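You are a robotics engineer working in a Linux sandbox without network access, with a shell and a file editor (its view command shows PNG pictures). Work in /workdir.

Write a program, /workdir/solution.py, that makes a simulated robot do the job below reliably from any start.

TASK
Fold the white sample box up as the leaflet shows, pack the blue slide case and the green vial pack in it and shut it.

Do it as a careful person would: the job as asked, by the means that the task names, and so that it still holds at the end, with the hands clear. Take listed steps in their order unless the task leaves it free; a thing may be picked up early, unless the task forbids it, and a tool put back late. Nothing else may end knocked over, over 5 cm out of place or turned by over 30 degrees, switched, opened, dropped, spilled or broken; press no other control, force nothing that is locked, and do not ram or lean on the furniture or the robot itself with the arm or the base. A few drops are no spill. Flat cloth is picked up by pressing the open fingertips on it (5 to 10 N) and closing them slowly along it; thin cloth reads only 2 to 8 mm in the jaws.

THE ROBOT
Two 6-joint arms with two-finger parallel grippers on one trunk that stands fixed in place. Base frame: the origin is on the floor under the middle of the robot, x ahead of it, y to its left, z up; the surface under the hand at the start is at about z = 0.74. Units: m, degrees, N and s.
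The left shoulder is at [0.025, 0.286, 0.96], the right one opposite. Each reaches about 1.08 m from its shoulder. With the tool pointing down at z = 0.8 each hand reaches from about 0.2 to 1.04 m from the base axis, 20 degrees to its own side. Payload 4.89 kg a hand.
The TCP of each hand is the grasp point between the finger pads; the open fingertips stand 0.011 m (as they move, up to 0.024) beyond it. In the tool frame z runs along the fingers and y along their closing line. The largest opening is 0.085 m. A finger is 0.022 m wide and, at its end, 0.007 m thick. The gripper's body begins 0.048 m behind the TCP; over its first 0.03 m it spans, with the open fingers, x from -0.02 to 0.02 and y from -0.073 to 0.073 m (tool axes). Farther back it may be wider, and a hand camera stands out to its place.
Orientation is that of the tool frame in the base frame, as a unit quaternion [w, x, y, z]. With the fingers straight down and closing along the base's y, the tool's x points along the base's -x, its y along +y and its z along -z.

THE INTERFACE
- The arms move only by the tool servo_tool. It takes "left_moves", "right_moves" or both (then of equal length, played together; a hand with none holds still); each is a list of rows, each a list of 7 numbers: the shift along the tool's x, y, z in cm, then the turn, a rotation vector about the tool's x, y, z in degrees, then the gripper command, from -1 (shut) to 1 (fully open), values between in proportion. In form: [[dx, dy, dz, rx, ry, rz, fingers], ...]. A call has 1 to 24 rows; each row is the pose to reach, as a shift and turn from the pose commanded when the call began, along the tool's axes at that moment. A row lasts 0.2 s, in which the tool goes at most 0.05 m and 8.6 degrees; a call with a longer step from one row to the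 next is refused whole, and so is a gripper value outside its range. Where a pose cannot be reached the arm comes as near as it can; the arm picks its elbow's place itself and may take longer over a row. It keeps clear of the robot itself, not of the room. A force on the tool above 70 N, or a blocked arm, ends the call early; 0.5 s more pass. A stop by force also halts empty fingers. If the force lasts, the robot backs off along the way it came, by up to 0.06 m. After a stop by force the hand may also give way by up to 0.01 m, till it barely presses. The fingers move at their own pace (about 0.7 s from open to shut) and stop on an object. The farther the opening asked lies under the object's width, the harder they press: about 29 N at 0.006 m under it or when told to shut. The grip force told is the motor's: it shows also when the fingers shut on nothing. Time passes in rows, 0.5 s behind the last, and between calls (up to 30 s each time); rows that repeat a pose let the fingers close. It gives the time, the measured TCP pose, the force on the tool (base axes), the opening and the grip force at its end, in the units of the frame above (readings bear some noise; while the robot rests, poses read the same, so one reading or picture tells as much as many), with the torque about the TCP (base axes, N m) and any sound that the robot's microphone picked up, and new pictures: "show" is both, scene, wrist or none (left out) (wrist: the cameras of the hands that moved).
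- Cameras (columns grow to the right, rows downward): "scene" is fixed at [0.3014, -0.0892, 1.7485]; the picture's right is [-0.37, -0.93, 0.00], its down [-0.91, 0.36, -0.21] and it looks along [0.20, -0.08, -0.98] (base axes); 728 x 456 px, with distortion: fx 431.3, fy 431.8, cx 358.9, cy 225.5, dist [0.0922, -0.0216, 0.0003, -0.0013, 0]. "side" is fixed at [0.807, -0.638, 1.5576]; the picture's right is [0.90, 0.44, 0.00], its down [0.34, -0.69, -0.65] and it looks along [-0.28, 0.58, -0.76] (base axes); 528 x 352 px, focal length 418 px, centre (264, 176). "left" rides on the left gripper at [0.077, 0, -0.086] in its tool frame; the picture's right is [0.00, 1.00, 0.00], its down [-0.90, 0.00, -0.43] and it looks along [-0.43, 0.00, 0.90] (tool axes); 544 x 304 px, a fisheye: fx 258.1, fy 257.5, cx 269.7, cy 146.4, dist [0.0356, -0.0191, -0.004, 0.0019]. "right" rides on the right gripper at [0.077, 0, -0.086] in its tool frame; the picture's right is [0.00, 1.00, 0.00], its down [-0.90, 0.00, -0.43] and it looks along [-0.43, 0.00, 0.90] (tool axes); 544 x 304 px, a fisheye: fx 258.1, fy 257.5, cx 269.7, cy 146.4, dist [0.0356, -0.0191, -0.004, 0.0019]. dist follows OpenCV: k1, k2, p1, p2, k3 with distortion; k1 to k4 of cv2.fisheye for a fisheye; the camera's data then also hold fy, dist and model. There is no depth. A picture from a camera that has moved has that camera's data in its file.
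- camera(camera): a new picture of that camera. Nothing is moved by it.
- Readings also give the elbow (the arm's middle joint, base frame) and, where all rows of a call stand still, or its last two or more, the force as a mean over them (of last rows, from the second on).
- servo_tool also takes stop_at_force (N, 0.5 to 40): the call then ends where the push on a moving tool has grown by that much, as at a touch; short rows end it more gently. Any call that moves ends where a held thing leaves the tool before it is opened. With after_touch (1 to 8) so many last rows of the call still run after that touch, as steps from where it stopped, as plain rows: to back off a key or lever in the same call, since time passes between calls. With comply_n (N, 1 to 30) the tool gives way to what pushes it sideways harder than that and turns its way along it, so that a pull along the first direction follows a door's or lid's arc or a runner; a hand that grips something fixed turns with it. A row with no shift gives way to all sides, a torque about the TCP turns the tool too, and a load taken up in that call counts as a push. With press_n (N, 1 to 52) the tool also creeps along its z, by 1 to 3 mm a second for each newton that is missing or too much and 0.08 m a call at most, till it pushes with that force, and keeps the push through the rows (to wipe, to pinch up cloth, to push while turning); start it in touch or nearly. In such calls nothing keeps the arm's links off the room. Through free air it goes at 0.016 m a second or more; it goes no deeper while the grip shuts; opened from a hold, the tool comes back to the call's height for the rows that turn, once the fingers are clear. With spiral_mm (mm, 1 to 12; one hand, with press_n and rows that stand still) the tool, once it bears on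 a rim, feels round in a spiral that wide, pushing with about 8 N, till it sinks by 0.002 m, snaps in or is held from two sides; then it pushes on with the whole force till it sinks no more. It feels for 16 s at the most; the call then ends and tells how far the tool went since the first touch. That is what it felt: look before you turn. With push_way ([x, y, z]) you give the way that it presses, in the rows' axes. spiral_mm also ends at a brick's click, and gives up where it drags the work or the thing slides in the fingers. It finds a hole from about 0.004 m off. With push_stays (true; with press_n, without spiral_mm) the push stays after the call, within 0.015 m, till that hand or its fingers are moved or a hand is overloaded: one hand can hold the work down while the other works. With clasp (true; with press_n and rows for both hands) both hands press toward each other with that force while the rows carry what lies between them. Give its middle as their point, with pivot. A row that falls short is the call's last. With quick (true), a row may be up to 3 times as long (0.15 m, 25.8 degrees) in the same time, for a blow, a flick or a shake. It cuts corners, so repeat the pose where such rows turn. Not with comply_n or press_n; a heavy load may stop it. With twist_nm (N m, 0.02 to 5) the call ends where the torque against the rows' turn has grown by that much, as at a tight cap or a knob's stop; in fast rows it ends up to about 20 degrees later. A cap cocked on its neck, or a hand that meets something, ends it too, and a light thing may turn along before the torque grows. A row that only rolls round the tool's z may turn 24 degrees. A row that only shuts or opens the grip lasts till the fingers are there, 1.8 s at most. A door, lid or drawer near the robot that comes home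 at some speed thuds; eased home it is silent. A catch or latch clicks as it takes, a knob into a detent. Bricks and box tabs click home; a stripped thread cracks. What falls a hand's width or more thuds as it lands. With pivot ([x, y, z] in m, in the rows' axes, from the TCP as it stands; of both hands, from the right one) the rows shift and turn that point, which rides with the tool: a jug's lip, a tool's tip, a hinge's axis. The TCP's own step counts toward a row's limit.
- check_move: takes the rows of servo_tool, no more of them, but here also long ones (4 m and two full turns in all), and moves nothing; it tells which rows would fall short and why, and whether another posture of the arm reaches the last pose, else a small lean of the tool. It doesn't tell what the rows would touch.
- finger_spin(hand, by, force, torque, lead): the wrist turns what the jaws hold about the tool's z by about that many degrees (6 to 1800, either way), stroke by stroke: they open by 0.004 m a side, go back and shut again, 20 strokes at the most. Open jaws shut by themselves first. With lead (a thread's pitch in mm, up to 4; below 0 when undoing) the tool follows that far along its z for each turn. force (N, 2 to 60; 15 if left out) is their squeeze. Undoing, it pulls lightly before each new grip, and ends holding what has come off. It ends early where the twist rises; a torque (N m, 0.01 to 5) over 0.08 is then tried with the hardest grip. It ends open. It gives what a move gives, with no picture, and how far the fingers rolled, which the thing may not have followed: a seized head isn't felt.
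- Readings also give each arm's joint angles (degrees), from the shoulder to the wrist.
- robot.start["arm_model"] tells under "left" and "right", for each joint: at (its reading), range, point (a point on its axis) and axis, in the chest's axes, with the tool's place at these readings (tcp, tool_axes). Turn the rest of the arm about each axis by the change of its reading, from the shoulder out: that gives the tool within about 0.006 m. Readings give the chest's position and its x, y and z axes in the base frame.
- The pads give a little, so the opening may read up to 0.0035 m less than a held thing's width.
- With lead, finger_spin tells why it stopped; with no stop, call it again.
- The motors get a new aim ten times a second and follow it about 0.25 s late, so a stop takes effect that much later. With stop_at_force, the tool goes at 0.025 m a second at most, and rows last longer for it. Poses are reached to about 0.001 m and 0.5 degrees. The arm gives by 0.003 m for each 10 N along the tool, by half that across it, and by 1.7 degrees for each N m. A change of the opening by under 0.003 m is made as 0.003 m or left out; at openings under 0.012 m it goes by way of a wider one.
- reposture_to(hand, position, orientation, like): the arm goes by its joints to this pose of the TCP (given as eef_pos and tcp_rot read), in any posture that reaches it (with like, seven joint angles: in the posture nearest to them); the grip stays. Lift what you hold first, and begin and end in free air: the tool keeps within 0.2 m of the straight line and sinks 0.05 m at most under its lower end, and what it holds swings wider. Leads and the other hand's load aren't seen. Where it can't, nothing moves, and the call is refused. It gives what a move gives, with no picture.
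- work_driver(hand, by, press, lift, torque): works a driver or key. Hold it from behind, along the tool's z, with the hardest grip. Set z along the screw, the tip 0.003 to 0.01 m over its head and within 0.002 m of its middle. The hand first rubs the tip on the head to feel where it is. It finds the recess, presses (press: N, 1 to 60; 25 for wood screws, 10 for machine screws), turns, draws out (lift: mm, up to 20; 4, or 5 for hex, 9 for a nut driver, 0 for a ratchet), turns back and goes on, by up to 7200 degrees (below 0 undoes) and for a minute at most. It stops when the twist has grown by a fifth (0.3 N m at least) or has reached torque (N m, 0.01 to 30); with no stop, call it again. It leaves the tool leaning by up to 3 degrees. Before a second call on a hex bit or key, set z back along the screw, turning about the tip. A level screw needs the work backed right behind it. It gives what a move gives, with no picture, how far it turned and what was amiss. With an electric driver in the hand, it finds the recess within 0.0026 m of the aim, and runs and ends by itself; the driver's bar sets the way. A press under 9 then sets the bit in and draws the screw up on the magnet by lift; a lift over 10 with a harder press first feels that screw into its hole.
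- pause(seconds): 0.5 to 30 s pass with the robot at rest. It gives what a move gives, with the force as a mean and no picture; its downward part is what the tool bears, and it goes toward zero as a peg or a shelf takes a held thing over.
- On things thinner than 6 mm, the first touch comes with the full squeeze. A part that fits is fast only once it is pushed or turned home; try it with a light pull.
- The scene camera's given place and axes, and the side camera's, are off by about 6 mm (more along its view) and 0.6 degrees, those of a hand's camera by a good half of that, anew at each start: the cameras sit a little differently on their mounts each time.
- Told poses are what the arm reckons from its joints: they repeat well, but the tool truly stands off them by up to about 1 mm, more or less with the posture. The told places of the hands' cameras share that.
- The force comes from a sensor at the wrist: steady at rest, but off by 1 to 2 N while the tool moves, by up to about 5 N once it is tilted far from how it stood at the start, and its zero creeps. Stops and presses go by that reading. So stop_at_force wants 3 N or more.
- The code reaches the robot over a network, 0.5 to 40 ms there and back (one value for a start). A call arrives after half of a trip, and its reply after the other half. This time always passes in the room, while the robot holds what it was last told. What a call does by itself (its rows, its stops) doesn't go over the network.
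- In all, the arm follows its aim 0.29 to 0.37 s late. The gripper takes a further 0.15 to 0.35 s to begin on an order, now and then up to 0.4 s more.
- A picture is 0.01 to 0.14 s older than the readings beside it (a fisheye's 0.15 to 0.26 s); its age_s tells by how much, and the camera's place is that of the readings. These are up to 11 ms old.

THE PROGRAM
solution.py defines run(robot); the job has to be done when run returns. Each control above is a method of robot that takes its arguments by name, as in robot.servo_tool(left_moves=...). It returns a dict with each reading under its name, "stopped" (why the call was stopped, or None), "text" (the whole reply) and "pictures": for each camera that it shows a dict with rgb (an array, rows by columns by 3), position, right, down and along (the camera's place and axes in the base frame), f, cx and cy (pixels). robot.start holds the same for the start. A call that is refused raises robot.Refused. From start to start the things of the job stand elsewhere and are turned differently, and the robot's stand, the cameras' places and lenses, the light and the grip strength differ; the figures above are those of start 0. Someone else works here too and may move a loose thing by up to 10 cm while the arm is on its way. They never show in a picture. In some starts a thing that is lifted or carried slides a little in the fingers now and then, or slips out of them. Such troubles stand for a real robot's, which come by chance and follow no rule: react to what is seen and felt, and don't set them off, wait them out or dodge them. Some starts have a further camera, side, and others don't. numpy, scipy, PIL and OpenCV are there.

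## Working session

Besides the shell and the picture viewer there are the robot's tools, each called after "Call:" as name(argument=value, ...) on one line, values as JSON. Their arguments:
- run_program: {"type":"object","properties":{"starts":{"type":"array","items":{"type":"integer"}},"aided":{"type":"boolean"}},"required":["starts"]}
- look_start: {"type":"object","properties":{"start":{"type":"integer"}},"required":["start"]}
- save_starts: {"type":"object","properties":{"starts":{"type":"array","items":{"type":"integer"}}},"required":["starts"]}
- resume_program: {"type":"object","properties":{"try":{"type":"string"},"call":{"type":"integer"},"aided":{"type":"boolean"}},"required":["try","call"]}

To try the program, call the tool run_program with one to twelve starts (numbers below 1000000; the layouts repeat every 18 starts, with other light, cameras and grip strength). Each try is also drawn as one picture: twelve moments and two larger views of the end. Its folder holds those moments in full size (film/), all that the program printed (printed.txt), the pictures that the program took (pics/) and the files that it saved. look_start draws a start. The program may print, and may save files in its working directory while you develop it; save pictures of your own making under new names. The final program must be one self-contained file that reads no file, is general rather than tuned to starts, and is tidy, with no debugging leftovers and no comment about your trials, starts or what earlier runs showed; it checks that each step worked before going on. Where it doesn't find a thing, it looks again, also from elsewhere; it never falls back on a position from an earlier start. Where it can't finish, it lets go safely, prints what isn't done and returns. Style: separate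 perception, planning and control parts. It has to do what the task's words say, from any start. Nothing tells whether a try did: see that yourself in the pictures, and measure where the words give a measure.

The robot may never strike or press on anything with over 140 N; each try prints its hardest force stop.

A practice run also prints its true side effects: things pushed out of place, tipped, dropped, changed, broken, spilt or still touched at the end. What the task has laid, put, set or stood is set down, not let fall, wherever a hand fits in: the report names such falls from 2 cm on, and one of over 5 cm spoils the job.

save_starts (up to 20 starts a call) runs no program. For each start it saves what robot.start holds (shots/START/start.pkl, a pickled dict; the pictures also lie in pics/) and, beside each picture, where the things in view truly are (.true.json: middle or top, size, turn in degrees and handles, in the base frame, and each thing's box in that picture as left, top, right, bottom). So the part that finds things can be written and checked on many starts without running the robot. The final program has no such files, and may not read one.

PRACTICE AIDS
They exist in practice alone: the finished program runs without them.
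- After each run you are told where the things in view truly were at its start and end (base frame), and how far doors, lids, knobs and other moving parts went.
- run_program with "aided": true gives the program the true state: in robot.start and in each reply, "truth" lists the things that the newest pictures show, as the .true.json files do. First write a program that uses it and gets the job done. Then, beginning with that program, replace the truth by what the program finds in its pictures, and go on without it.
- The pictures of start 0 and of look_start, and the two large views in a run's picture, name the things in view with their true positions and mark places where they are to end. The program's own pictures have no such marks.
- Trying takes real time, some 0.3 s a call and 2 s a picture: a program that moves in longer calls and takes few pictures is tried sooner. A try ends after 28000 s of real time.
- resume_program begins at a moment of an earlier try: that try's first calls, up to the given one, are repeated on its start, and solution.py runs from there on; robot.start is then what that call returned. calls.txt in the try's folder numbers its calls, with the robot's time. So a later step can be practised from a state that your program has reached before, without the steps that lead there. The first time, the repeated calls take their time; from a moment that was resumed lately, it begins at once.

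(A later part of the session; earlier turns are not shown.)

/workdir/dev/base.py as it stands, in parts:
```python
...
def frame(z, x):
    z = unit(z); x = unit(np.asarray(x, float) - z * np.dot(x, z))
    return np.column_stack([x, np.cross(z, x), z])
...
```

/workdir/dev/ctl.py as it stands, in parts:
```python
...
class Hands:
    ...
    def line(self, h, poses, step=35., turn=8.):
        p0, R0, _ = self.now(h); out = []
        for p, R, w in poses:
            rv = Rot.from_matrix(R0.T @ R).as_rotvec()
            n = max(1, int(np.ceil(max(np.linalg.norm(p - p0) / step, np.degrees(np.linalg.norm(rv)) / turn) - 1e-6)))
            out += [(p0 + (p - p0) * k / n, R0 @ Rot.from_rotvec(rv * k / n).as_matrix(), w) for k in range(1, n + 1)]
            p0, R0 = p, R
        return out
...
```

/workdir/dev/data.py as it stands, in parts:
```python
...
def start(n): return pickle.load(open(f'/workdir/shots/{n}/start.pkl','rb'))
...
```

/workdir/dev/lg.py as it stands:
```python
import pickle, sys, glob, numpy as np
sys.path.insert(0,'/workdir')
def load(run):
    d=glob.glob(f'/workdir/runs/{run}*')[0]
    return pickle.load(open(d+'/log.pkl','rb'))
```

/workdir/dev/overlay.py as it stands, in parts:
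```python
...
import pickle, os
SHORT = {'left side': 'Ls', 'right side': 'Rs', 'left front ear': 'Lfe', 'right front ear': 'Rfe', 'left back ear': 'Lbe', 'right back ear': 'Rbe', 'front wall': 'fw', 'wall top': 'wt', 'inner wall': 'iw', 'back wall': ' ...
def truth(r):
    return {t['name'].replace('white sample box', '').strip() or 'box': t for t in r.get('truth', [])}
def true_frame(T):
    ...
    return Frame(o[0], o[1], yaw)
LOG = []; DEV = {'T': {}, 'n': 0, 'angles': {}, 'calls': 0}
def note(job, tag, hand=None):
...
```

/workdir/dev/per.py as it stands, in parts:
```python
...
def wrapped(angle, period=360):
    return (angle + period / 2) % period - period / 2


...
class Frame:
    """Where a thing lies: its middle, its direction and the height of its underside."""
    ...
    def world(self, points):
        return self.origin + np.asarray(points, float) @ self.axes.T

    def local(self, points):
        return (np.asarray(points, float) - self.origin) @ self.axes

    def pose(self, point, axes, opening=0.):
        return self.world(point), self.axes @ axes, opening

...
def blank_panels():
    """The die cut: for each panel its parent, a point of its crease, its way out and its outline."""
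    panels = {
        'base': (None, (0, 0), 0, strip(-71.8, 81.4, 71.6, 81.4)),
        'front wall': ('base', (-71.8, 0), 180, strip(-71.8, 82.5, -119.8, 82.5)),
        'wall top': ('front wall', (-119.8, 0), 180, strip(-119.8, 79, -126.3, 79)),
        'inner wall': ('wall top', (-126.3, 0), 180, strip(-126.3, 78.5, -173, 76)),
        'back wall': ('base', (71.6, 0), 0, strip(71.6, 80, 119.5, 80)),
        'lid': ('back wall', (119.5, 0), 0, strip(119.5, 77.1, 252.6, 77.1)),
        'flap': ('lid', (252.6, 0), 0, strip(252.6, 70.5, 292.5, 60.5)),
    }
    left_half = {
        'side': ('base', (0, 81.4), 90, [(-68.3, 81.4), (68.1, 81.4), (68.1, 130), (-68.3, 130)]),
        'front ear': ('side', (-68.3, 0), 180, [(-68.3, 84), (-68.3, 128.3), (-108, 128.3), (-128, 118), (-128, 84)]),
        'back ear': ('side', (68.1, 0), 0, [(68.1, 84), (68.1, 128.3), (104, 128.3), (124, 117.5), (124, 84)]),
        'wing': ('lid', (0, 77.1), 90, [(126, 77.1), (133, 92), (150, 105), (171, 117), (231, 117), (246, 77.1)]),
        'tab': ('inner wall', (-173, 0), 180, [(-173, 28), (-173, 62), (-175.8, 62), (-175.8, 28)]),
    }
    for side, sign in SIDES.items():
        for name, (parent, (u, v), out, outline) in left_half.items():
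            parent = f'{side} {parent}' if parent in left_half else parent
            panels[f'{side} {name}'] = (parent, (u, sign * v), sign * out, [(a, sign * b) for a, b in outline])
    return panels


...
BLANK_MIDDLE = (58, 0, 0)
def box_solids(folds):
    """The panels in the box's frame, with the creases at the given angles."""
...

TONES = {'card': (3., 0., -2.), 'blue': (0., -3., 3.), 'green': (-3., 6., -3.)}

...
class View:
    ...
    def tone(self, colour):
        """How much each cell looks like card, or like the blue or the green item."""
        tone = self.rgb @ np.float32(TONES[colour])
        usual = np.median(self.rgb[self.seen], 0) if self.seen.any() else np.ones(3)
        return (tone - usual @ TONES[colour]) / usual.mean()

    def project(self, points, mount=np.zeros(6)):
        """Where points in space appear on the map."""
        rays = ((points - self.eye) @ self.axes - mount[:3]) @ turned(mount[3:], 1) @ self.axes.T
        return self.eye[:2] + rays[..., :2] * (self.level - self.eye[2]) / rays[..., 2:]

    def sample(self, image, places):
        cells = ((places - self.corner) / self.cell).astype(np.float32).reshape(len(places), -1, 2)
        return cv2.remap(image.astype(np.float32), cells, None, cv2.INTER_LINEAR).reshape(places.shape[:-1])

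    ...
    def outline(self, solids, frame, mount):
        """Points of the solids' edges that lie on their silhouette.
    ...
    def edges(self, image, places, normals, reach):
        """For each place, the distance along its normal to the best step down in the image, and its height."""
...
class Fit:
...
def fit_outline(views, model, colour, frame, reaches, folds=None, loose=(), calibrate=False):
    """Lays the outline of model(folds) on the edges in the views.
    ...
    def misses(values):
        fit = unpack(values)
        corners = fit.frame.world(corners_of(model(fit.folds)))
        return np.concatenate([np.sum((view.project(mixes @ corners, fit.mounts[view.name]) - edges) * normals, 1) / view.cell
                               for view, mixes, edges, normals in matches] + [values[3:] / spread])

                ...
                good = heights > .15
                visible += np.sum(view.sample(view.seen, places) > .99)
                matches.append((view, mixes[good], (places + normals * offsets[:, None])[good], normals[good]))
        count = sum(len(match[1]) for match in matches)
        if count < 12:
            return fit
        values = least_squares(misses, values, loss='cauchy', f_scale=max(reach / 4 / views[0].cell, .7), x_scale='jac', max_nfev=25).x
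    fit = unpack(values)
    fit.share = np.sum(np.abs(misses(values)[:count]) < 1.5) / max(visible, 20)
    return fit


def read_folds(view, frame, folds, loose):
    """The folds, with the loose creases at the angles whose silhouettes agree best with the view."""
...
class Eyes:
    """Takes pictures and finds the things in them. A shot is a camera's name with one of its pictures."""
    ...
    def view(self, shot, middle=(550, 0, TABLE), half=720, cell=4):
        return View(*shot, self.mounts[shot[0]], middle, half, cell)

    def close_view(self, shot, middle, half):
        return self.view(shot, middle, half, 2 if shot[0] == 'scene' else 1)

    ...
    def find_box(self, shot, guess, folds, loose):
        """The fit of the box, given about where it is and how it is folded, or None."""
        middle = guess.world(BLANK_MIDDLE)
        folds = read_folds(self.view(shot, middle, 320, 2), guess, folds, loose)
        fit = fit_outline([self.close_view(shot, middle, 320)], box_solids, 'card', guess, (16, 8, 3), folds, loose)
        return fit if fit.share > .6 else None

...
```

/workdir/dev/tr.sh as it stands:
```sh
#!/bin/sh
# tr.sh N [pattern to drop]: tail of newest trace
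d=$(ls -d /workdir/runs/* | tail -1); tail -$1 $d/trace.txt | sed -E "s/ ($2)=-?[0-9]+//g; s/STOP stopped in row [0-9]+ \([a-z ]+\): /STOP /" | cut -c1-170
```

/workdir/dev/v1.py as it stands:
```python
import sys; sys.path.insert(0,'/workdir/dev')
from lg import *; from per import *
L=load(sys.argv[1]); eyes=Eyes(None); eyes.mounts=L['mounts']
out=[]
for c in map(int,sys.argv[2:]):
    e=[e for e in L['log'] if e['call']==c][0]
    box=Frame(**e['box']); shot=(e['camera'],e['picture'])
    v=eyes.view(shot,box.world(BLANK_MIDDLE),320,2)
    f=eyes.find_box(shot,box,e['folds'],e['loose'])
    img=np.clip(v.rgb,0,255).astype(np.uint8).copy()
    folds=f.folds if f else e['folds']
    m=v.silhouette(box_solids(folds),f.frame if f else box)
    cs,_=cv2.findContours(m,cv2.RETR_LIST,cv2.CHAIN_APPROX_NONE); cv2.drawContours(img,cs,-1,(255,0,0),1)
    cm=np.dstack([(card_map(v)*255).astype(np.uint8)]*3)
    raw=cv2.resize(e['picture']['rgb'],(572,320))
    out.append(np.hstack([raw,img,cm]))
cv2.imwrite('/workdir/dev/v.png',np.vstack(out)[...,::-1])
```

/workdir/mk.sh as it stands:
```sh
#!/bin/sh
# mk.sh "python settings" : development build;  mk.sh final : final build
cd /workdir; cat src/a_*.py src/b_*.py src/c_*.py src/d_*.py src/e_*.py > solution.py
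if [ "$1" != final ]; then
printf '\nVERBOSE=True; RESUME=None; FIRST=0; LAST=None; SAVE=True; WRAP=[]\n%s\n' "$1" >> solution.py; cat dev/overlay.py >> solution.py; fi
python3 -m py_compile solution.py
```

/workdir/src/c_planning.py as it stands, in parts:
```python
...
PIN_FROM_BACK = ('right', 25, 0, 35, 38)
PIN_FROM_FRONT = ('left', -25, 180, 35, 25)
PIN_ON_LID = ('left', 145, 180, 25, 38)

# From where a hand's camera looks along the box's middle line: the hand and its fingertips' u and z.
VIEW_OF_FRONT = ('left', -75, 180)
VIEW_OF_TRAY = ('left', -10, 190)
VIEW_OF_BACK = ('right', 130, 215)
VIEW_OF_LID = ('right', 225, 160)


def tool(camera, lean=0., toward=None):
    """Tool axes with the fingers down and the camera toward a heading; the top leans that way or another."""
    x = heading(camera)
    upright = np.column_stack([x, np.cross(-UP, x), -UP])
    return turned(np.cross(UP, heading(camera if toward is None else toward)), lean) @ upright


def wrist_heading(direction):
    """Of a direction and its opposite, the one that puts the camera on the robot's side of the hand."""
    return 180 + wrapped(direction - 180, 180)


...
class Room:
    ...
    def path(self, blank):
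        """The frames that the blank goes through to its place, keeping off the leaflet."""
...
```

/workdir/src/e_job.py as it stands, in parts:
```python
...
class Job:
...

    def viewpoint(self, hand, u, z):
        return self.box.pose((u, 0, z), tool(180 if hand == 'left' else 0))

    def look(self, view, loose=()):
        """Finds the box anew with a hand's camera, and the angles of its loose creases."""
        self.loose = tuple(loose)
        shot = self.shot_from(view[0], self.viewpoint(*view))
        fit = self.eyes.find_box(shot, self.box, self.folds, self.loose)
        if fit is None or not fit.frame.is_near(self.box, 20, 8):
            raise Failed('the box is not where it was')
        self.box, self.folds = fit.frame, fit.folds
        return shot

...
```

```bash
cd /workdir && python3 - <<'E'
p='dev/v1.py'; s=open(p).read()
s=s.replace("    f=eyes.find_box(shot,box,e['folds'],e['loose'])\n","    fo=read_folds(v,box,e['folds'],e['loose']); f=fit_outline([eyes.close_view(shot,box.world(BLANK_MIDDLE),320)],box_solids,'card',box,(16,8,3),fo,e['loose']); print(c,f.share,f.frame,{k:round(f.folds[k]) for k in e['loose']})\n")
open(p,'w').write(s)
E
python3 dev/v1.py 042 47 94 131; dev/tr.sh 175 "Ls|Rs|Lfe|Rfe|fw|wt|iw|Lbe|Rbe" | sed -n '36,46p;62,72p;140,160p'
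```

```text
47 0.6163522012578616 Frame(x=np.float64(541.01075295136), y=np.float64(9.428473947866216), yaw=np.float64(-90.57178951031686), z=740.0) {'left back ear': 95, 'right back ear': 30}
94 0.5982142857142857 Frame(x=np.float64(542.2644717334346), y=np.float64(9.739102448881262), yaw=np.float64(-89.60830166714977), z=740.0) {'left wing': 92, 'right wing': 89, 'flap': 9}
131 0.5971223021582733 Frame(x=np.float64(541.3518821133232), y=np.float64(23.107810617960094), yaw=np.float64(-89.8597937668301), z=740.0) {'back wall': 0}
  box left share 0.84 err [0.3, 0.0],-0.1 at 540,4,-91 fw 88/89.5 Ls 91/89.9 Rs 92/89.9
== 5 fold the back ears in
c36 326s r [129.7, -0.1, 214.0] F[0.0, -0.6, 0.3] w0
c37 328s l [-24.9, 0.1, 13.8] F[2.7, -0.7, 4.2] w0
c38 329s l [-24.7, -0.0, 10.7] F[2.3, -1.4, 1.9] w0 STOP the force on the tool changed 
c39 331s l [-24.2, 0.4, 8.7] F[5.9, -7.1, 26.3] w0
c40 332s r [129.9, -0.4, 214.3] F[-0.1, -0.6, 0.3] w0
  box right share 0.70 err [-0.3, -0.2],0.2 at 540,8,-91 Lbe 1/-0.6 Rbe 19/-0.1
c42 336s r [107.9, 108.5, 13.3] F[-0.4, -0.8, 0.9] w0
c43 340s r [32.8, 56.9, 13.2] F[-0.2, -1.2, 0.7] w0
c45 349s r [105.8, 58.0, 74.0] F[-0.5, -0.7, 0.1] w0
c61 387s r [208.2, 135.5, 3.0] F[-0.3, -0.9, 0.4] w0
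c62 389s r [208.4, 135.6, 0.6] F[-0.6, -1.3, 2.1] w0 STOP the force on the tool changed
c63 390s r [208.2, 128.9, 0.4] F[-0.1, -0.1, 1.4] w0
c64 391s r [208.5, 128.5, 0.8] F[-0.9, 6.1, 0.6] w0
c65 392s r [209.0, 128.2, 1.2] F[-0.9, 11.7, 0.8] w0
c66 393s r [209.0, 128.1, 2.9] F[0.7, 11.0, 0.1] w0 Lw=3
c67 394s r [208.8, 127.5, 6.7] F[0.3, 11.2, -1.0] w0 Lw=9
c68 395s r [208.9, 126.2, 13.0] F[0.3, 11.4, 0.2] w0 Lw=18
c69 396s r [208.8, 123.7, 19.0] F[-0.0, 12.8, 2.1] w0 Lw=28
c70 397s r [209.1, 120.0, 25.3] F[0.5, 11.5, 4.2] w0 Lw=38
c71 399s r [208.3, 134.1, 2.7] F[-0.3, -0.7, 0.7] w0 Lw=14
c137 525s l [-502.6, -140.3, 249.1] F[1.5, 0.4, -0.7] w0 r [537.7, -142.2, 250.1] F[-0.6, -0.4, 0.6] w0 Rw=87 flap=49
  box scene share 0.78  at 544,30,-89 bw -7/
  blue scene at 481,294,0,173 true [478.0, 290.0, 0.0] 173.0 tilt 0
  green scene at 401,-383,0,46 true [400.0, -383.0, 0.0] 46.0 tilt 0
c139 530s r [130.8, -0.2, 216.0] F[-0.6, -0.6, 0.5] w0 Lw=91 Rw=87 flap=49
c140 534s l [-25.6, 0.3, 13.5] F[2.8, -0.9, 1.8] w0 Lw=91
c141 535s l [-25.2, 0.1, 12.4] F[2.7, -0.6, 0.9] w0 Lw=91 STOP the force on the tool changed 
c142 537s l [-24.6, 0.5, 8.7] F[2.0, -4.9, 24.3] w0 Lw=91
c143 539s r [129.9, -0.3, 215.4] F[-0.3, -0.5, 0.8] w0 Lw=91
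  box right None
  !! the box is not where it was
```

View /workdir/dev/v.png

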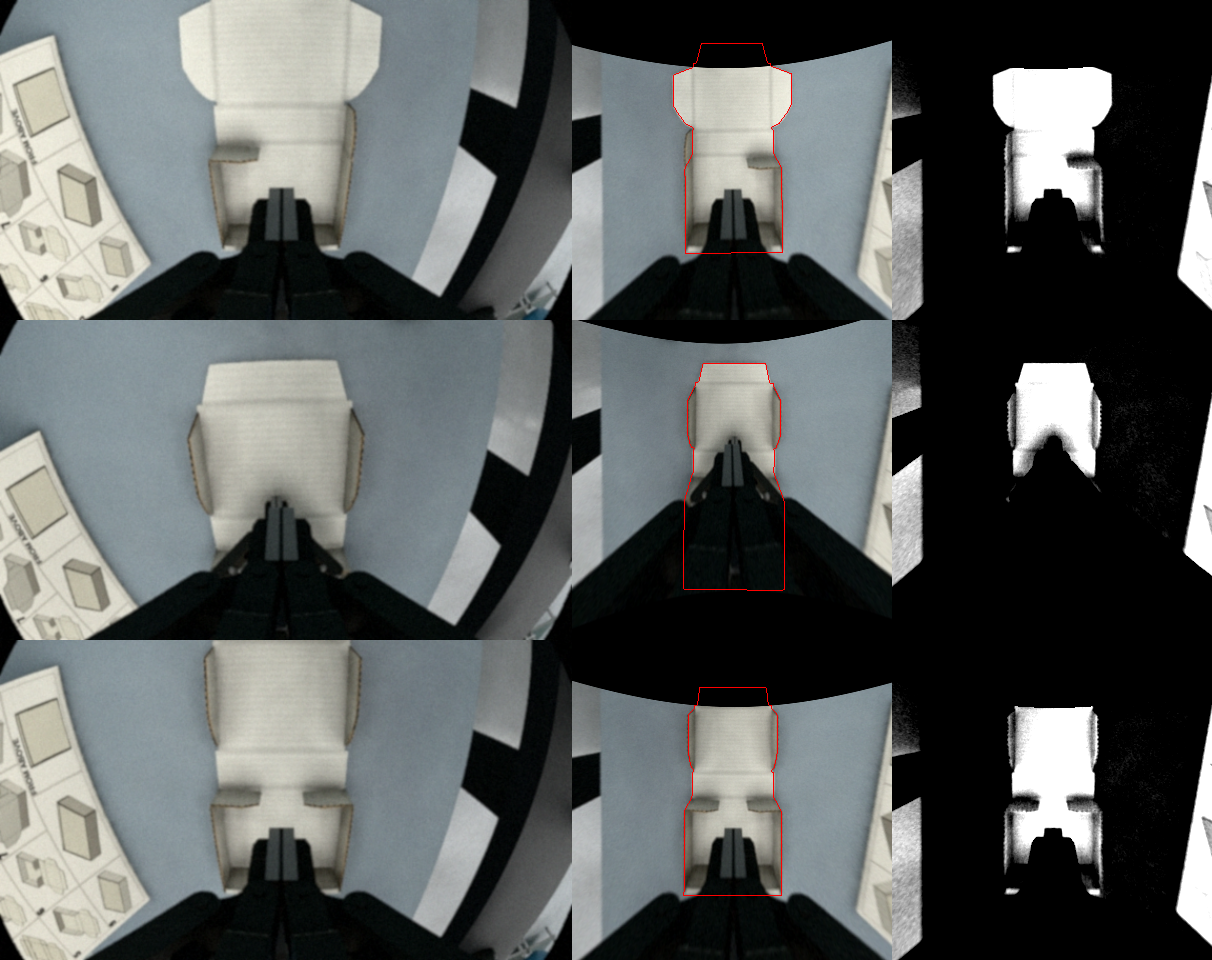

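```bash
cd /workdir && cat > dev/v2.py <<'E'
import sys; sys.path.insert(0,'/workdir/dev')
from lg import *; from per import *
L=load(sys.argv[1]); eyes=Eyes(None); eyes.mounts=L['mounts']
out=[]
for c in map(int,sys.argv[2:]):
    e=[e for e in L['log'] if e['call']==c][0]
    box=Frame(**e['box']); shot=(e['camera'],e['picture'])
    v=eyes.view(shot,box.world(BLANK_MIDDLE),320,2)
    fo=read_folds(v,box,e['folds'],e['loose']); w=eyes.close_view(shot,box.world(BLANK_MIDDLE),320)
    f=fit_outline([w],box_solids,'card',box,(16,8,3),fo,e['loose']); print(c,round(f.share,2),f.frame,{k:round(f.folds[k]) for k in e['loose']})
    img=np.clip(w.rgb,0,255).astype(np.uint8).copy()
    m,p,n=w.outline(box_solids(f.folds),f.frame,np.zeros(6)); o,h=w.edges(w.tone('card'),p,n,3); s=w.sample(w.seen,p)>.99
    k=2/w.cell*w.cell; img=cv2.resize(img,None,fx=2*w.cell,fy=2*w.cell)
    for pp,oo,hh,ss in zip(p,o,h,s):
        col=(0,0,255) if not ss else (255,0,0) if hh<=.15 else (255,160,0) if abs(oo)>1.5*w.cell else (0,200,0)
        cv2.circle(img,tuple(int(x) for x in (pp-w.corner)*2+1),2,col,-1)
    out.append(img[160:1060,400:880])
cv2.imwrite('/workdir/dev/v.png',np.hstack(out)[...,::-1])
E
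python3 dev/v2.py 042 47 94 131
```

```text
47 0.62 Frame(x=np.float64(541.01075295136), y=np.float64(9.428473947866216), yaw=np.float64(-90.57178951031686), z=740.0) {'left back ear': 95, 'right back ear': 30}
94 0.6 Frame(x=np.float64(542.2644717334346), y=np.float64(9.739102448881262), yaw=np.float64(-89.60830166714977), z=740.0) {'left wing': 92, 'right wing': 89, 'flap': 9}
131 0.6 Frame(x=np.float64(541.3518821133232), y=np.float64(23.107810617960094), yaw=np.float64(-89.8597937668301), z=740.0) {'back wall': 0}
```

View /workdir/dev/v.png

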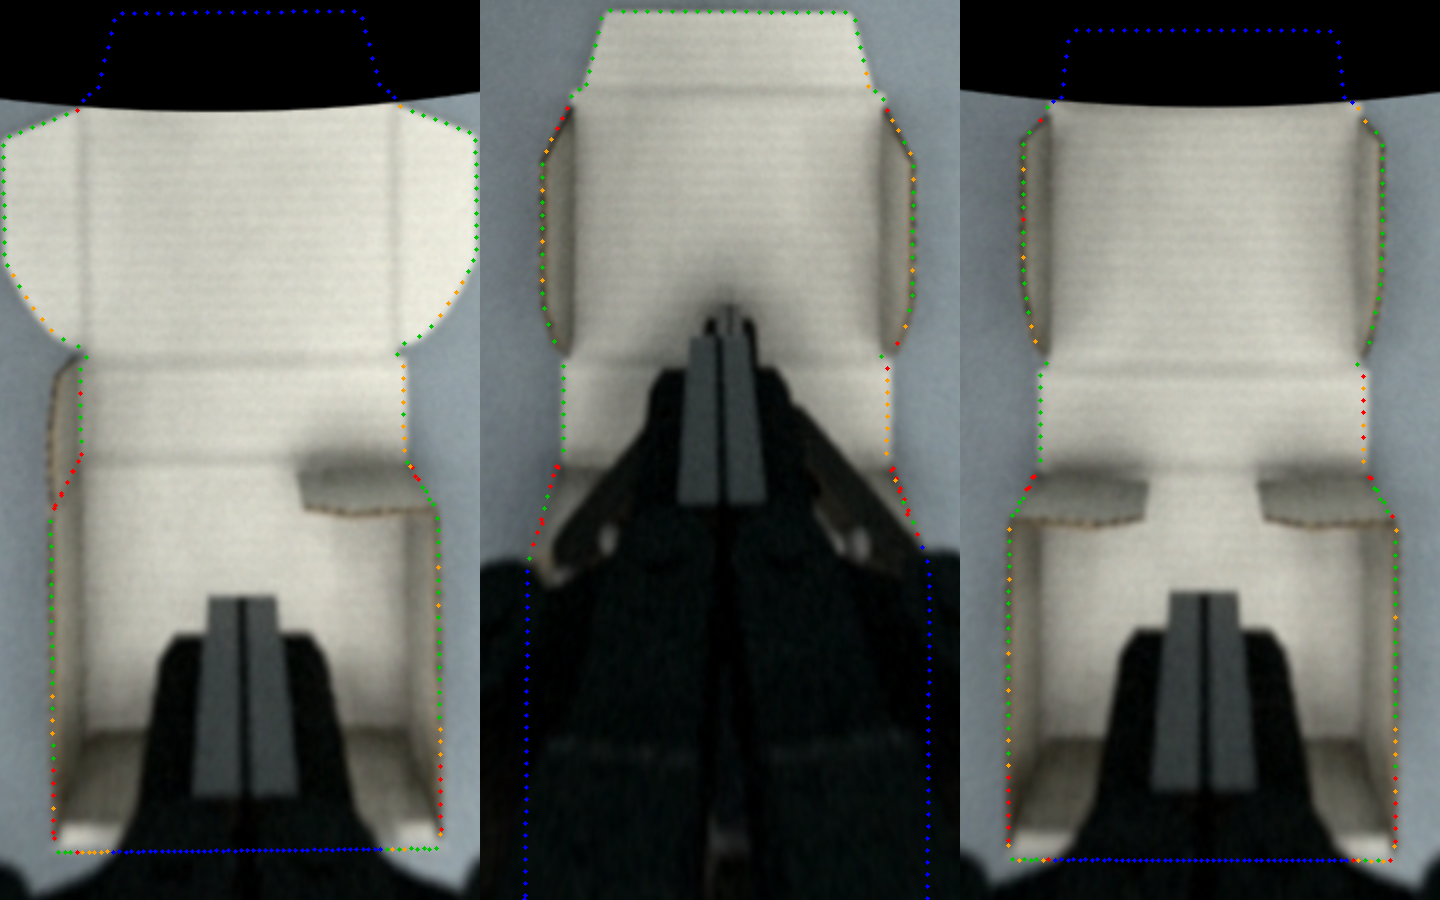

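```bash
cd /workdir && cat dev/data.py | head -30; python3 - <<'E'
import sys,pickle; sys.path.insert(0,'/workdir/dev')
from per import *
eyes=Eyes(None)
for n in range(0,36,1):
    st=pickle.load(open(f'/workdir/shots/{n}/start.pkl','rb')); row=f'{n:2d} '
    for cam in ('scene','left','right'):
        v=eyes.view((cam,st['pictures'][cam])); mid=v.seen&(abs(v.x-550)<250)&(abs(v.y)<480)
        px=v.rgb[mid]; t=px@np.float32(TONES['card']); tab=np.median(px[t<np.percentile(t,50)],0); card=np.median(px[t>np.percentile(t,95)],0)
        row+=f' | {tab.astype(int)} {card.astype(int)} {(tab[0]-tab[2])/(tab[0]+tab[2]):.2f} {(card[0]-card[2])/(card[0]+card[2]):.2f}'
    if n%2==0: print(row)
E
```

```text
import json, pickle, numpy as np
def start(n): return pickle.load(open(f'/workdir/shots/{n}/start.pkl','rb'))
def things(n):
    import glob; T={}
    for f in sorted(glob.glob(f'/workdir/shots/{n}/pics/*.true.json')):
        t=json.load(open(f)); t=t if isinstance(t,list) else t['things']
        for x in t: T[x['name']]=x
    return T
 0  | [127 141 147] [233 234 220] -0.07 0.03 | [133 145 152] [235 231 218] -0.06 0.04 | [121 134 139] [205 204 193] -0.07 0.03
 2  | [105 117 128] [209 207 203] -0.10 0.02 | [139 154 166] [252 252 246] -0.09 0.01 | [152 168 179] [254 254 250] -0.08 0.01
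 4  | [100 115 129] [202 204 206] -0.13 -0.01 | [138 149 166] [252 245 248] -0.09 0.01 | [136 148 162] [238 235 233] -0.09 0.01
 6  | [ 99 113 123] [209 210 206] -0.11 0.01 | [128 151 169] [230 243 246] -0.14 -0.03 | [126 142 150] [217 219 210] -0.09 0.02
 8  | [124 125 119] [246 226 198] 0.02 0.11 | [160 168 163] [240 231 206] -0.01 0.08 | [160 166 165] [252 239 220] -0.02 0.07
10  | [107 117 120] [212 208 192] -0.06 0.05 | [152 155 159] [254 238 221] -0.02 0.07 | [130 140 149] [233 228 219] -0.07 0.03
12  | [114 126 134] [214 214 205] -0.08 0.02 | [129 144 154] [232 233 225] -0.09 0.02 | [156 168 180] [254 250 242] -0.07 0.02
14  | [140 145 150] [246 232 218] -0.03 0.06 | [151 158 164] [233 223 212] -0.04 0.05 | [153 170 182] [224 228 225] -0.09 -0.00
16  | [120 129 129] [234 227 205] -0.04 0.07 | [130 137 138] [231 219 201] -0.03 0.07 | [158 161 163] [249 231 212] -0.02 0.08
18  | [129 138 138] [238 227 207] -0.04 0.07 | [150 156 155] [251 236 213] -0.02 0.08 | [143 155 159] [230 227 211] -0.05 0.04
20  | [139 154 164] [247 246 237] -0.08 0.02 | [156 180 196] [254 254 254] -0.11 0.00 | [117 133 143] [240 243 236] -0.10 0.01
22  | [106 120 128] [195 196 189] -0.10 0.02 | [121 139 148] [210 217 209] -0.10 0.00 | [124 143 153] [233 239 232] -0.10 0.00
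24  | [117 133 145] [232 236 232] -0.11 0.00 | [157 167 176] [245 240 232] -0.06 0.03 | [148 161 171] [236 233 225] -0.07 0.03
26  | [140 156 162] [249 251 237] -0.07 0.02 | [143 166 176] [252 254 250] -0.10 0.00 | [140 151 155] [228 225 210] -0.05 0.04
28  | [105 115 115] [200 197 177] -0.04 0.06 | [140 154 152] [240 238 214] -0.04 0.06 | [167 180 178] [254 254 239] -0.03 0.03
30  | [106 121 129] [204 208 199] -0.10 0.01 | [166 181 188] [254 254 250] -0.06 0.01 | [142 159 167] [234 236 225] -0.08 0.02
32  | [128 140 144] [230 227 212] -0.06 0.04 | [155 170 174] [253 251 235] -0.06 0.04 | [154 167 172] [232 229 215] -0.05 0.04
34  | [115 123 119] [223 215 190] -0.02 0.08 | [172 180 174] [253 242 203] -0.01 0.11 | [181 191 184] [254 249 211] -0.01 0.09
```

```bash
cd /workdir && python3 - <<'E'
p='src/b_perception.py'; s=open(p).read()
a=s.index('        tone = self.rgb @ np.float32(TONES[colour])'); b=s.index('    def project(self')
s=s[:a]+'''        usual = np.median(self.rgb[self.seen], 0) if self.seen.any() else 1.
        return cv2.GaussianBlur((self.rgb / usual - 1) @ np.float32(TONES[colour]), (3, 3), .6)

'''+s[b:]
s=s.replace("np.abs(misses(values)[:count]) < 1.5","np.abs(misses(values)[:count]) < 2")
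open(p,'w').write(s)
E
cat src/a_*.py src/b_*.py > dev/per.py
cat > dev/ev.py <<'E'
import sys; sys.path.insert(0,'/workdir/dev')
from lg import *; import per; from per import *
src=open('/workdir/dev/overlay.py').read(); exec(src[:src.index('LOG = []')])
inv={k.replace('lid wing','wing').replace('lid flap','flap'):k for k in SHORT}
def evaluate(runs, verbose=False):
    rows=[]
    for run in runs:
        L=load(run); eyes=Eyes(None); eyes.mounts=L['mounts']
        for e in L['log']:
            if not e['box'] or not e['truth'] or e['camera']=='scene' or e['step'] in (0,): continue
            T=truth(e)
            if 'box' not in T or len([k for k in ('left side','right side','back wall','front wall') if k in T])<2: continue
            box=Frame(**e['box']); shot=(e['camera'],e['picture']); t=true_frame(T); mid=box.world(BLANK_MIDDLE)
            fo=read_folds(eyes.view(shot,mid,320,2),box,e['folds'],e['loose'])
            f=fit_outline([eyes.close_view(shot,mid,320)],box_solids,'card',box,(16,8,3),fo,e['loose'])
            ang=[f.folds[k]-T[inv[k]]['now'] for k in e['loose'] if inv[k] in T]
            rows.append((f.share,*t.local(f.frame.origin)[:2],wrapped(f.frame.yaw-t.yaw),max(ang,key=abs,default=0)))
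            if verbose: print(run,e['call'],e['step'],np.round(rows[-1],2))
    return np.array(rows)
if __name__=='__main__':
    for w in ((3,0,-2),(3.5,0,-2.9),(4,0,-3.6),(2,2,-3.5)):
        TONES['card']=w; r=evaluate(['041','042'])
        print(w,'share',np.round(np.sort(r[:,0])[[0,1,2,3,len(r)//2]],2),'err',np.round(np.abs(r[:,1:]).mean(0),2),np.round(np.abs(r[:,1:]).max(0),1))
E
python3 dev/ev.py
```

```text
(3, 0, -2) share [0.66 0.69 0.7  0.71 0.9 ] err [0.66 0.2  0.14 5.41] [ 4.2  0.7  0.3 30.1]
(3.5, 0, -2.9) share [0.72 0.77 0.78 0.78 0.96] err [0.6  0.26 0.14 2.28] [3.8 1.1 0.4 8.1]
(4, 0, -3.6) share [0.71 0.76 0.8  0.82 0.99] err [0.57 0.31 0.15 2.2 ] [3.1 1.2 0.6 7.8]
(2, 2, -3.5) share [0.71 0.77 0.79 0.79 0.97] err [0.57 0.22 0.15 2.34] [3.7 0.8 0.4 8.4]
```

```bash
cd /workdir && python3 - <<'E'
p='src/b_perception.py'; s=open(p).read()
s=s.replace("'card': (3., 0., -2.)","'card': (3.5, 0., -2.9)")
s=s.replace("return fit if fit.share > .6 else None","return fit if fit.share > .55 else None")
open(p,'w').write(s)
p='src/e_job.py'; s=open(p).read()
s=s.replace('''    def viewpoint(self, hand, u, z):
        return self.box.pose((u, 0, z), tool(180 if hand == 'left' else 0))

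''','')
s=s.replace("self.viewpoint(*view)","viewpoint(self.box, *view[1:])")
open(p,'w').write(s)
p='src/c_planning.py'; s=open(p).read()
s=s.replace("PIN_FROM_FRONT = ('left', -25, 180, 35, 25)","PIN_FROM_FRONT = ('left', -15, 180, 35, 25)")
s=s.replace('''# From where a hand's camera looks along the box's middle line: the hand and its fingertips' u and z.
VIEW_OF_FRONT = ('left', -75, 180)
VIEW_OF_TRAY = ('left', -10, 190)
VIEW_OF_BACK = ('right', 130, 215)
VIEW_OF_LID = ('right', 225, 160)
''','''# From where a hand's camera looks at the box: the hand and its fingertips' u and z.
VIEW_OF_FRONT = ('left', -70, 170)
VIEW_OF_TRAY = ('left', -10, 190)
VIEW_OF_BACK = ('right', 150, 215)
VIEW_OF_LID = ('right', 250, 150)
''')
s=s.replace('''def wrist_heading(direction):''','''def viewpoint(box, u, z):
    """The pose in which a hand's camera looks straight down on the box's middle line."""
    return box.pose((u, 35, z), tool(-90, 20, 90))


def wrist_heading(direction):''')
open(p,'w').write(s)
E
cat src/a_*.py src/b_*.py > dev/per.py; cat dev/t1.py | head -40; python3 dev/t1.py 0 36 2>&1 | cut -c1-150
```

```text
import sys, time; sys.path.insert(0,'/workdir/dev')
import data, per as S, numpy as np
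for n in range(int(sys.argv[1]), int(sys.argv[2])):
    st=data.start(n); T=data.things(n); E=S.Eyes(None); shot=('scene',st['pictures']['scene'])
    t0=time.time(); v=E.view(shot); fr,score=S.search_outline(v,S.box_solids({}),S.card_map(v),range(-180,180,5))
    f=E.find_box(shot,fr,{},()); b=T['white sample box']
    err=None if f is None else (round(f.frame.x-b['centre'][0]*1000),round(f.frame.y-b['centre'][1]*1000),round(S.wrapped(f.frame.yaw-b['yaw']-90)),round(f.share,2))
    print(n,round(score,2),err,np.round(E.free_depth(shot,fr)).tolist(),[bool(E.find_item(i,shot)) for i in S.ITEMS],round(time.time()-t0,1))
0 0.93 (-1, -4, 0, np.float64(1.0)) [290.0, 798.0] [True, True] 1.0
1 0.91 (1, -13, -1, np.float64(0.81)) [290.0, 818.0] [True, True] 1.0
2 0.84 (1, 5, 0, np.float64(0.98)) [290.0, 794.0] [True, True] 1.0
3 0.84 (13, 0, 0, np.float64(0.98)) [302.0, 838.0] [True, True] 1.0
4 0.92 (21, 11, 1, np.float64(0.99)) [402.0, 922.0] [True, True] 0.9
5 0.94 (-5, 3, -1, np.float64(0.99)) [430.0, 838.0] [True, True] 0.9
6 0.87 (-6, -20, -1, np.float64(0.98)) [282.0, 758.0] [True, True] 0.9
7 0.77 (3, 0, -1, np.float64(0.78)) [338.0, 798.0] [False, True] 0.9
8 0.86 (9, 2, 0, np.float64(0.79)) [394.0, 870.0] [True, True] 1.0
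9 0.92 (6, -1, 0, np.float64(1.0)) [346.0, 822.0] [True, True] 0.9
10 0.88 (0, 4, 0, np.float64(1.0)) [290.0, 782.0] [True, True] 1.0
11 0.81 (6, 15, 0, np.float64(0.97)) [294.0, 806.0] [True, True] 1.0
12 0.88 (4, 18, -1, np.float64(0.98)) [386.0, 782.0] [True, True] 1.0
13 0.88 (3, 7, 0, np.float64(1.0)) [390.0, 846.0] [True, True] 1.0
14 0.83 (-14, 7, 1, np.float64(1.0)) [230.0, 754.0] [True, True] 1.0
15 0.85 (8, -17, 0, np.float64(0.98)) [294.0, 842.0] [True, True] 1.1
16 0.91 (-8, 8, 0, np.float64(0.97)) [326.0, 658.0] [True, True] 1.1
17 0.91 (-13, 5, 0, np.float64(0.98)) [326.0, 802.0] [True, True] 1.4
18 0.93 (10, 5, 0, np.float64(0.96)) [294.0, 802.0] [True, True] 1.2
19 0.88 (3, -3, 0, np.float64(1.0)) [294.0, 826.0] [True, True] 1.2
20 0.85 (10, 5, 0, np.float64(0.99)) [298.0, 802.0] [True, True] 1.2
21 0.86 (-3, 12, 0, np.float64(0.99)) [286.0, 822.0] [True, True] 1.2
22 0.9 (-3, -5, 0, np.float64(0.79)) [378.0, 898.0] [True, False] 1.3
23 0.87 (4, -3, 0, np.float64(0.95)) [294.0, 850.0] [True, True] 1.1
24 0.87 (-1, -15, -1, np.float64(1.0)) [290.0, 766.0] [True, True] 0.9
25 0.93 (10, -16, 0, np.float64(1.0)) [350.0, 794.0] [True, True] 1.0
26 0.94 (-3, -1, 0, np.float64(0.99)) [386.0, 850.0] [True, True] 1.1
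27 0.93 (-5, 7, 0, np.float64(1.0)) [334.0, 806.0] [True, True] 1.1
28 0.82 (-7, -9, 0, np.float64(0.72)) [278.0, 786.0] [True, True] 0.9
29 0.82 (17, 4, 1, np.float64(0.97)) [310.0, 814.0] [True, True] 0.9
30 0.85 (8, -7, -1, np.float64(1.0)) [298.0, 790.0] [True, True] 1.0
31 0.89 (0, -4, 0, np.float64(0.98)) [386.0, 846.0] [True, True] 1.0
32 0.78 (-6, 3, 0, np.float64(0.8)) [234.0, 770.0] [True, True] 1.0
33 0.88 (1, 4, 0, np.float64(0.99)) [290.0, 838.0] [True, True] 0.9
34 0.91 (0, 5, 0, np.float64(1.0)) [334.0, 662.0] [True, True] 1.0
35 0.9 (8, 4, 0, np.float64(0.98)) [346.0, 822.0] [True, True] 0.9
```

```bash
cd /workdir && ./mk.sh "ATTEMPTS=3; VERBOSE=True"
```

```text
(no output)
```

Call:
run_program(starts=[1,5], aided=true)

```text
start 1: the program ran to its end; ended at 707 s after 372 calls; force stops 0; side effects: none; picture: runs/043_start1/film.png
truly, at the start (base frame, m): white sample box middle [0.495, 0.045, 0.741], turned -128.0 degrees; blue slide case middle [0.475, 0.325, 0.749], turned 160.0 degrees; white sample box inside top [0.496, 0.044, 0.743], turned -128.0 degrees; green vial pack middle [0.518, -0.324, 0.749], turned -105.0 degrees; white sample box left side middle [0.56, 0.128, 0.741], turned to -0.0 degrees (shut 90.0, open 0.0); white sample box left front ear middle [0.484, 0.188, 0.741], turned to -0.0 degrees (shut 90.0, open 0.0); white sample box lid flap middle [0.708, -0.124, 0.741], turned to 0.0 degrees (shut 90.0, open 0.0); white sample box right lid wing middle [0.584, -0.147, 0.741], turned to 0.0 degrees (shut 90.0, open 0.0); white sample box left back ear middle [0.635, 0.069, 0.741], turned to 0.0 degrees (shut 90.0, open 0.0); white sample box lid middle [0.641, -0.071, 0.741], turned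 to 0.0 degrees (shut 90.0, open 0.0); white sample box front wall middle [0.42, 0.104, 0.741], turned to -0.0 degrees (shut 90.0, open 0.0); white sample box wall top middle [0.398, 0.121, 0.741], turned to -0.0 degrees (shut 90.0, open 0.0); white sample box inner wall middle [0.377, 0.138, 0.741], turned to 0.0 degrees (shut 90.0, open 0.0); white sample box right back ear middle [0.504, -0.097, 0.741], turned to 0.0 degrees (shut 90.0, open 0.0); white sample box back wall middle [0.57, -0.014, 0.741], turned to -0.0 degrees (shut 90.0, open 0.0); white sample box left lid wing middle [0.702, 0.002, 0.741], turned to 0.0 degrees (shut 90.0, open 0.0)
truly, at the end (base frame, m): white sample box middle [0.597, 0.005, 0.741], turned 175.0 degrees; blue slide case middle [0.559, 0.004, 0.752], turned 85.0 degrees; white sample box inside top [0.596, 0.003, 0.743], turned 175.0 degrees; green vial pack middle [0.622, -0.007, 0.752], turned -94.0 degrees
truly, parts that move: white sample box left side turns from 90 (shut) to 0 (open) degrees: -0 at the start, -0.1 to 134.4 on the way, 89.6 at the end; white sample box left front ear turns from 90 (shut) to 0 (open) degrees: -0 at the start, -0.4 to 153.5 on the way, 89.6 at the end; white sample box lid flap turns from 90 (shut) to 0 (open) degrees: 0 at the start, 0 to 102.9 on the way, 87 at the end; white sample box right lid wing turns from 90 (shut) to 0 (open) degrees: 0 at the start, 0 to 151.4 on the way, 87.9 at the end; white sample box left back ear turns from 90 (shut) to 0 (open) degrees: 0 at the start, -0.4 to 163.3 on the way, 89.4 at the end; white sample box lid turns from 90 (shut) to 0 (open) degrees: 0 at the start, -0.9 to 92.6 on the way, 92.6 at the end; white sample box front wall turns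 from 90 (shut) to 0 (open) degrees: -0 at the start, -0.1 to 91.5 on the way, 89.4 at the end; white sample box wall top turns from 90 (shut) to 0 (open) degrees: -0 at the start, -0 to 96.3 on the way, 93.6 at the end
88s c48 == 0  box[0, 0],0
160s c86 == 1 Ls=78 Rs=77 box[0, 0],0
195s c101 == 2 Ls=75 Rs=74 Lfe=89 Rfe=88 box[1, 0],0
232s c124 == 3 fw=40 wt=12 iw=5 box[-1, 0],0
288s c160 !! the box is not where it was Ls=89 Rs=89 fw=89 wt=86 iw=78 box[-16, 45],-5 tilt29
362s c202 == 4 Rfe=90 wt=95 iw=85 box[-2, 1],0
405s c220 == 5 Lbe=95 Rbe=94 box[0, 0],-0
527s c284 == 6 Lw=90 Rw=88 flap=49 box[-1, 0],-0
574s c303 == 7 bw=43 box[-2, 1],-0
655s c345 == 8  box[-2, 1],-0
707s c372 == 9  box[-3, 2],0
707s c372 DONE  box[-3, 2],0

start 5: the program ran to its end; ended at 480 s after 253 calls; force stops 0; side effects: sp box lid is still touched; picture: runs/043_start5/film.png
truly, at the start (base frame, m): white sample box middle [0.56, -0.132, 0.741], turned -45.0 degrees; blue slide case middle [0.42, 0.091, 0.749], turned 144.0 degrees; white sample box inside top [0.561, -0.131, 0.743], turned -45.0 degrees; green vial pack middle [0.545, -0.414, 0.749], turned -57.0 degrees; white sample box left lid wing middle [0.627, 0.069, 0.741], turned to 0.0 degrees (shut 90.0, open 0.0); white sample box lid middle [0.692, -0.001, 0.741], turned to 0.0 degrees (shut 90.0, open 0.0); white sample box back wall middle [0.628, -0.065, 0.741], turned to -0.0 degrees (shut 90.0, open 0.0); white sample box left back ear middle [0.553, 0.01, 0.741], turned to 0.0 degrees (shut 90.0, open 0.0); white sample box lid flap middle [0.753, 0.06, 0.741], turned to 0.0 degrees (shut 90.0, open 0.0); white sample box right lid wing middle [0.761, -0.066, 0.741], turned to 0.0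 degrees (shut 90.0, open 0.0); white sample box right back ear middle [0.702, -0.14, 0.741], turned to 0.0 degrees (shut 90.0, open 0.0); white sample box left side middle [0.486, -0.057, 0.741], turned to -0.0 degrees (shut 90.0, open 0.0); white sample box right side middle [0.634, -0.207, 0.741], turned to -0.0 degrees (shut 90.0, open 0.0); white sample box inner wall middle [0.453, -0.238, 0.741], turned to 0.0 degrees (shut 90.0, open 0.0); white sample box right front ear middle [0.565, -0.276, 0.741], turned to -0.0 degrees (shut 90.0, open 0.0); white sample box wall top middle [0.473, -0.219, 0.741], turned to -0.0 degrees (shut 90.0, open 0.0)
truly, at the end (base frame, m): white sample box middle [0.546, 0.016, 0.742], turned 179.0 degrees; blue slide case middle [0.454, 0.32, 0.749], turned 144.0 degrees; white sample box inside top [0.546, 0.014, 0.743], turned 179.0 degrees; green vial pack middle [0.664, -0.41, 0.749], turned -57.0 degrees; white sample box back wall middle [0.545, -0.08, 0.741], turned to -0.2 degrees (shut 90.0, open 0.0); white sample box lid middle [0.544, -0.17, 0.741], turned to 0.2 degrees (shut 90.0, open 0.0); white sample box left back ear middle [0.6, -0.051, 0.766], turned to 94.3 degrees (shut 90.0, open 0.0); white sample box right back ear middle [0.491, -0.049, 0.766], turned to 95.2 degrees (shut 90.0, open 0.0); white sample box left lid wing middle [0.621, -0.174, 0.76], turned to 90.3 degrees (shut 90.0, open 0.0); white sample box right lid wing middle [0.449, -0.172, 0.742], turned to 0.5 degrees (shut 90.0, open 0.0); white sample box lid flap middle [0.544, -0.256, 0.741], turned to 0.0 degrees (shut 90.0, open 0.0); white sample box left side middle [0.628, 0.015, 0.766], turned to 89.7 degrees (shut 90.0, open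 0.0); white sample box right side middle [0.465, 0.017, 0.766], turned to 89.7 degrees (shut 90.0, open 0.0); white sample box inner wall middle [0.547, 0.081, 0.765], turned to 86.0 degrees (shut 90.0, open 0.0); white sample box wall top middle [0.547, 0.084, 0.789], turned to 93.1 degrees (shut 90.0, open 0.0); white sample box front wall middle [0.547, 0.088, 0.766], turned to 89.4 degrees (shut 90.0, open 0.0)
truly, parts that move: white sample box left lid wing turns from 90 (shut) to 0 (open) degrees: 0 at the start, 0 to 154.4 on the way, 90.3 at the end; white sample box lid turns from 90 (shut) to 0 (open) degrees: 0 at the start, -0.4 to 0.3 on the way, 0.2 at the end; white sample box back wall turns from 90 (shut) to 0 (open) degrees: -0 at the start, -1 to 0.2 on the way, -0.2 at the end; white sample box left back ear turns from 90 (shut) to 0 (open) degrees: 0 at the start, -0.8 to 162.6 on the way, 94.3 at the end; white sample box lid flap turns from 90 (shut) to 0 (open) degrees: 0 at the start, 0 to 0 on the way, 0 at the end; white sample box right lid wing turns from 90 (shut) to 0 (open) degrees: 0 at the start, 0 to 0.5 on the way, 0.5 at the end; white sample box right back ear turns from 90 (shut) to 0 (open) degrees: 0 at the start, -0.1 to 164.2 on the way, 95.2 at the end; white sample box left side turns from 90 (shut) to 0 (open) degrees: -0 at the start, -0.1 to 134.6 on the way, 89.7 at the end
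135s c73 == 0  box[2, -2],0
209s c112 == 1 Ls=78 Rs=77 box[1, -1],0
243s c127 == 2 Ls=76 Rs=75 Lfe=89 Rfe=88 box[1, -1],0
281s c150 == 3 fw=39 wt=8 iw=11 box[1, -1],0
339s c186 == 4 Ls=90 Rfe=90 fw=90 wt=95 iw=85 box[2, 0],0
382s c204 == 5 Rs=90 Lbe=94 Rbe=95 wt=93 box[1, 0],0
393s c211 !! the box is not where it was  box[0, 0],0
452s c240 !! the box is not where it was Lw=90 box[1, 2],-0
480s c253 !! the box is not where it was  box[3, -3],1
480s c253 FAILED in crease the lid's wings and flap: the box is not where it was  box[3, -3],1
```

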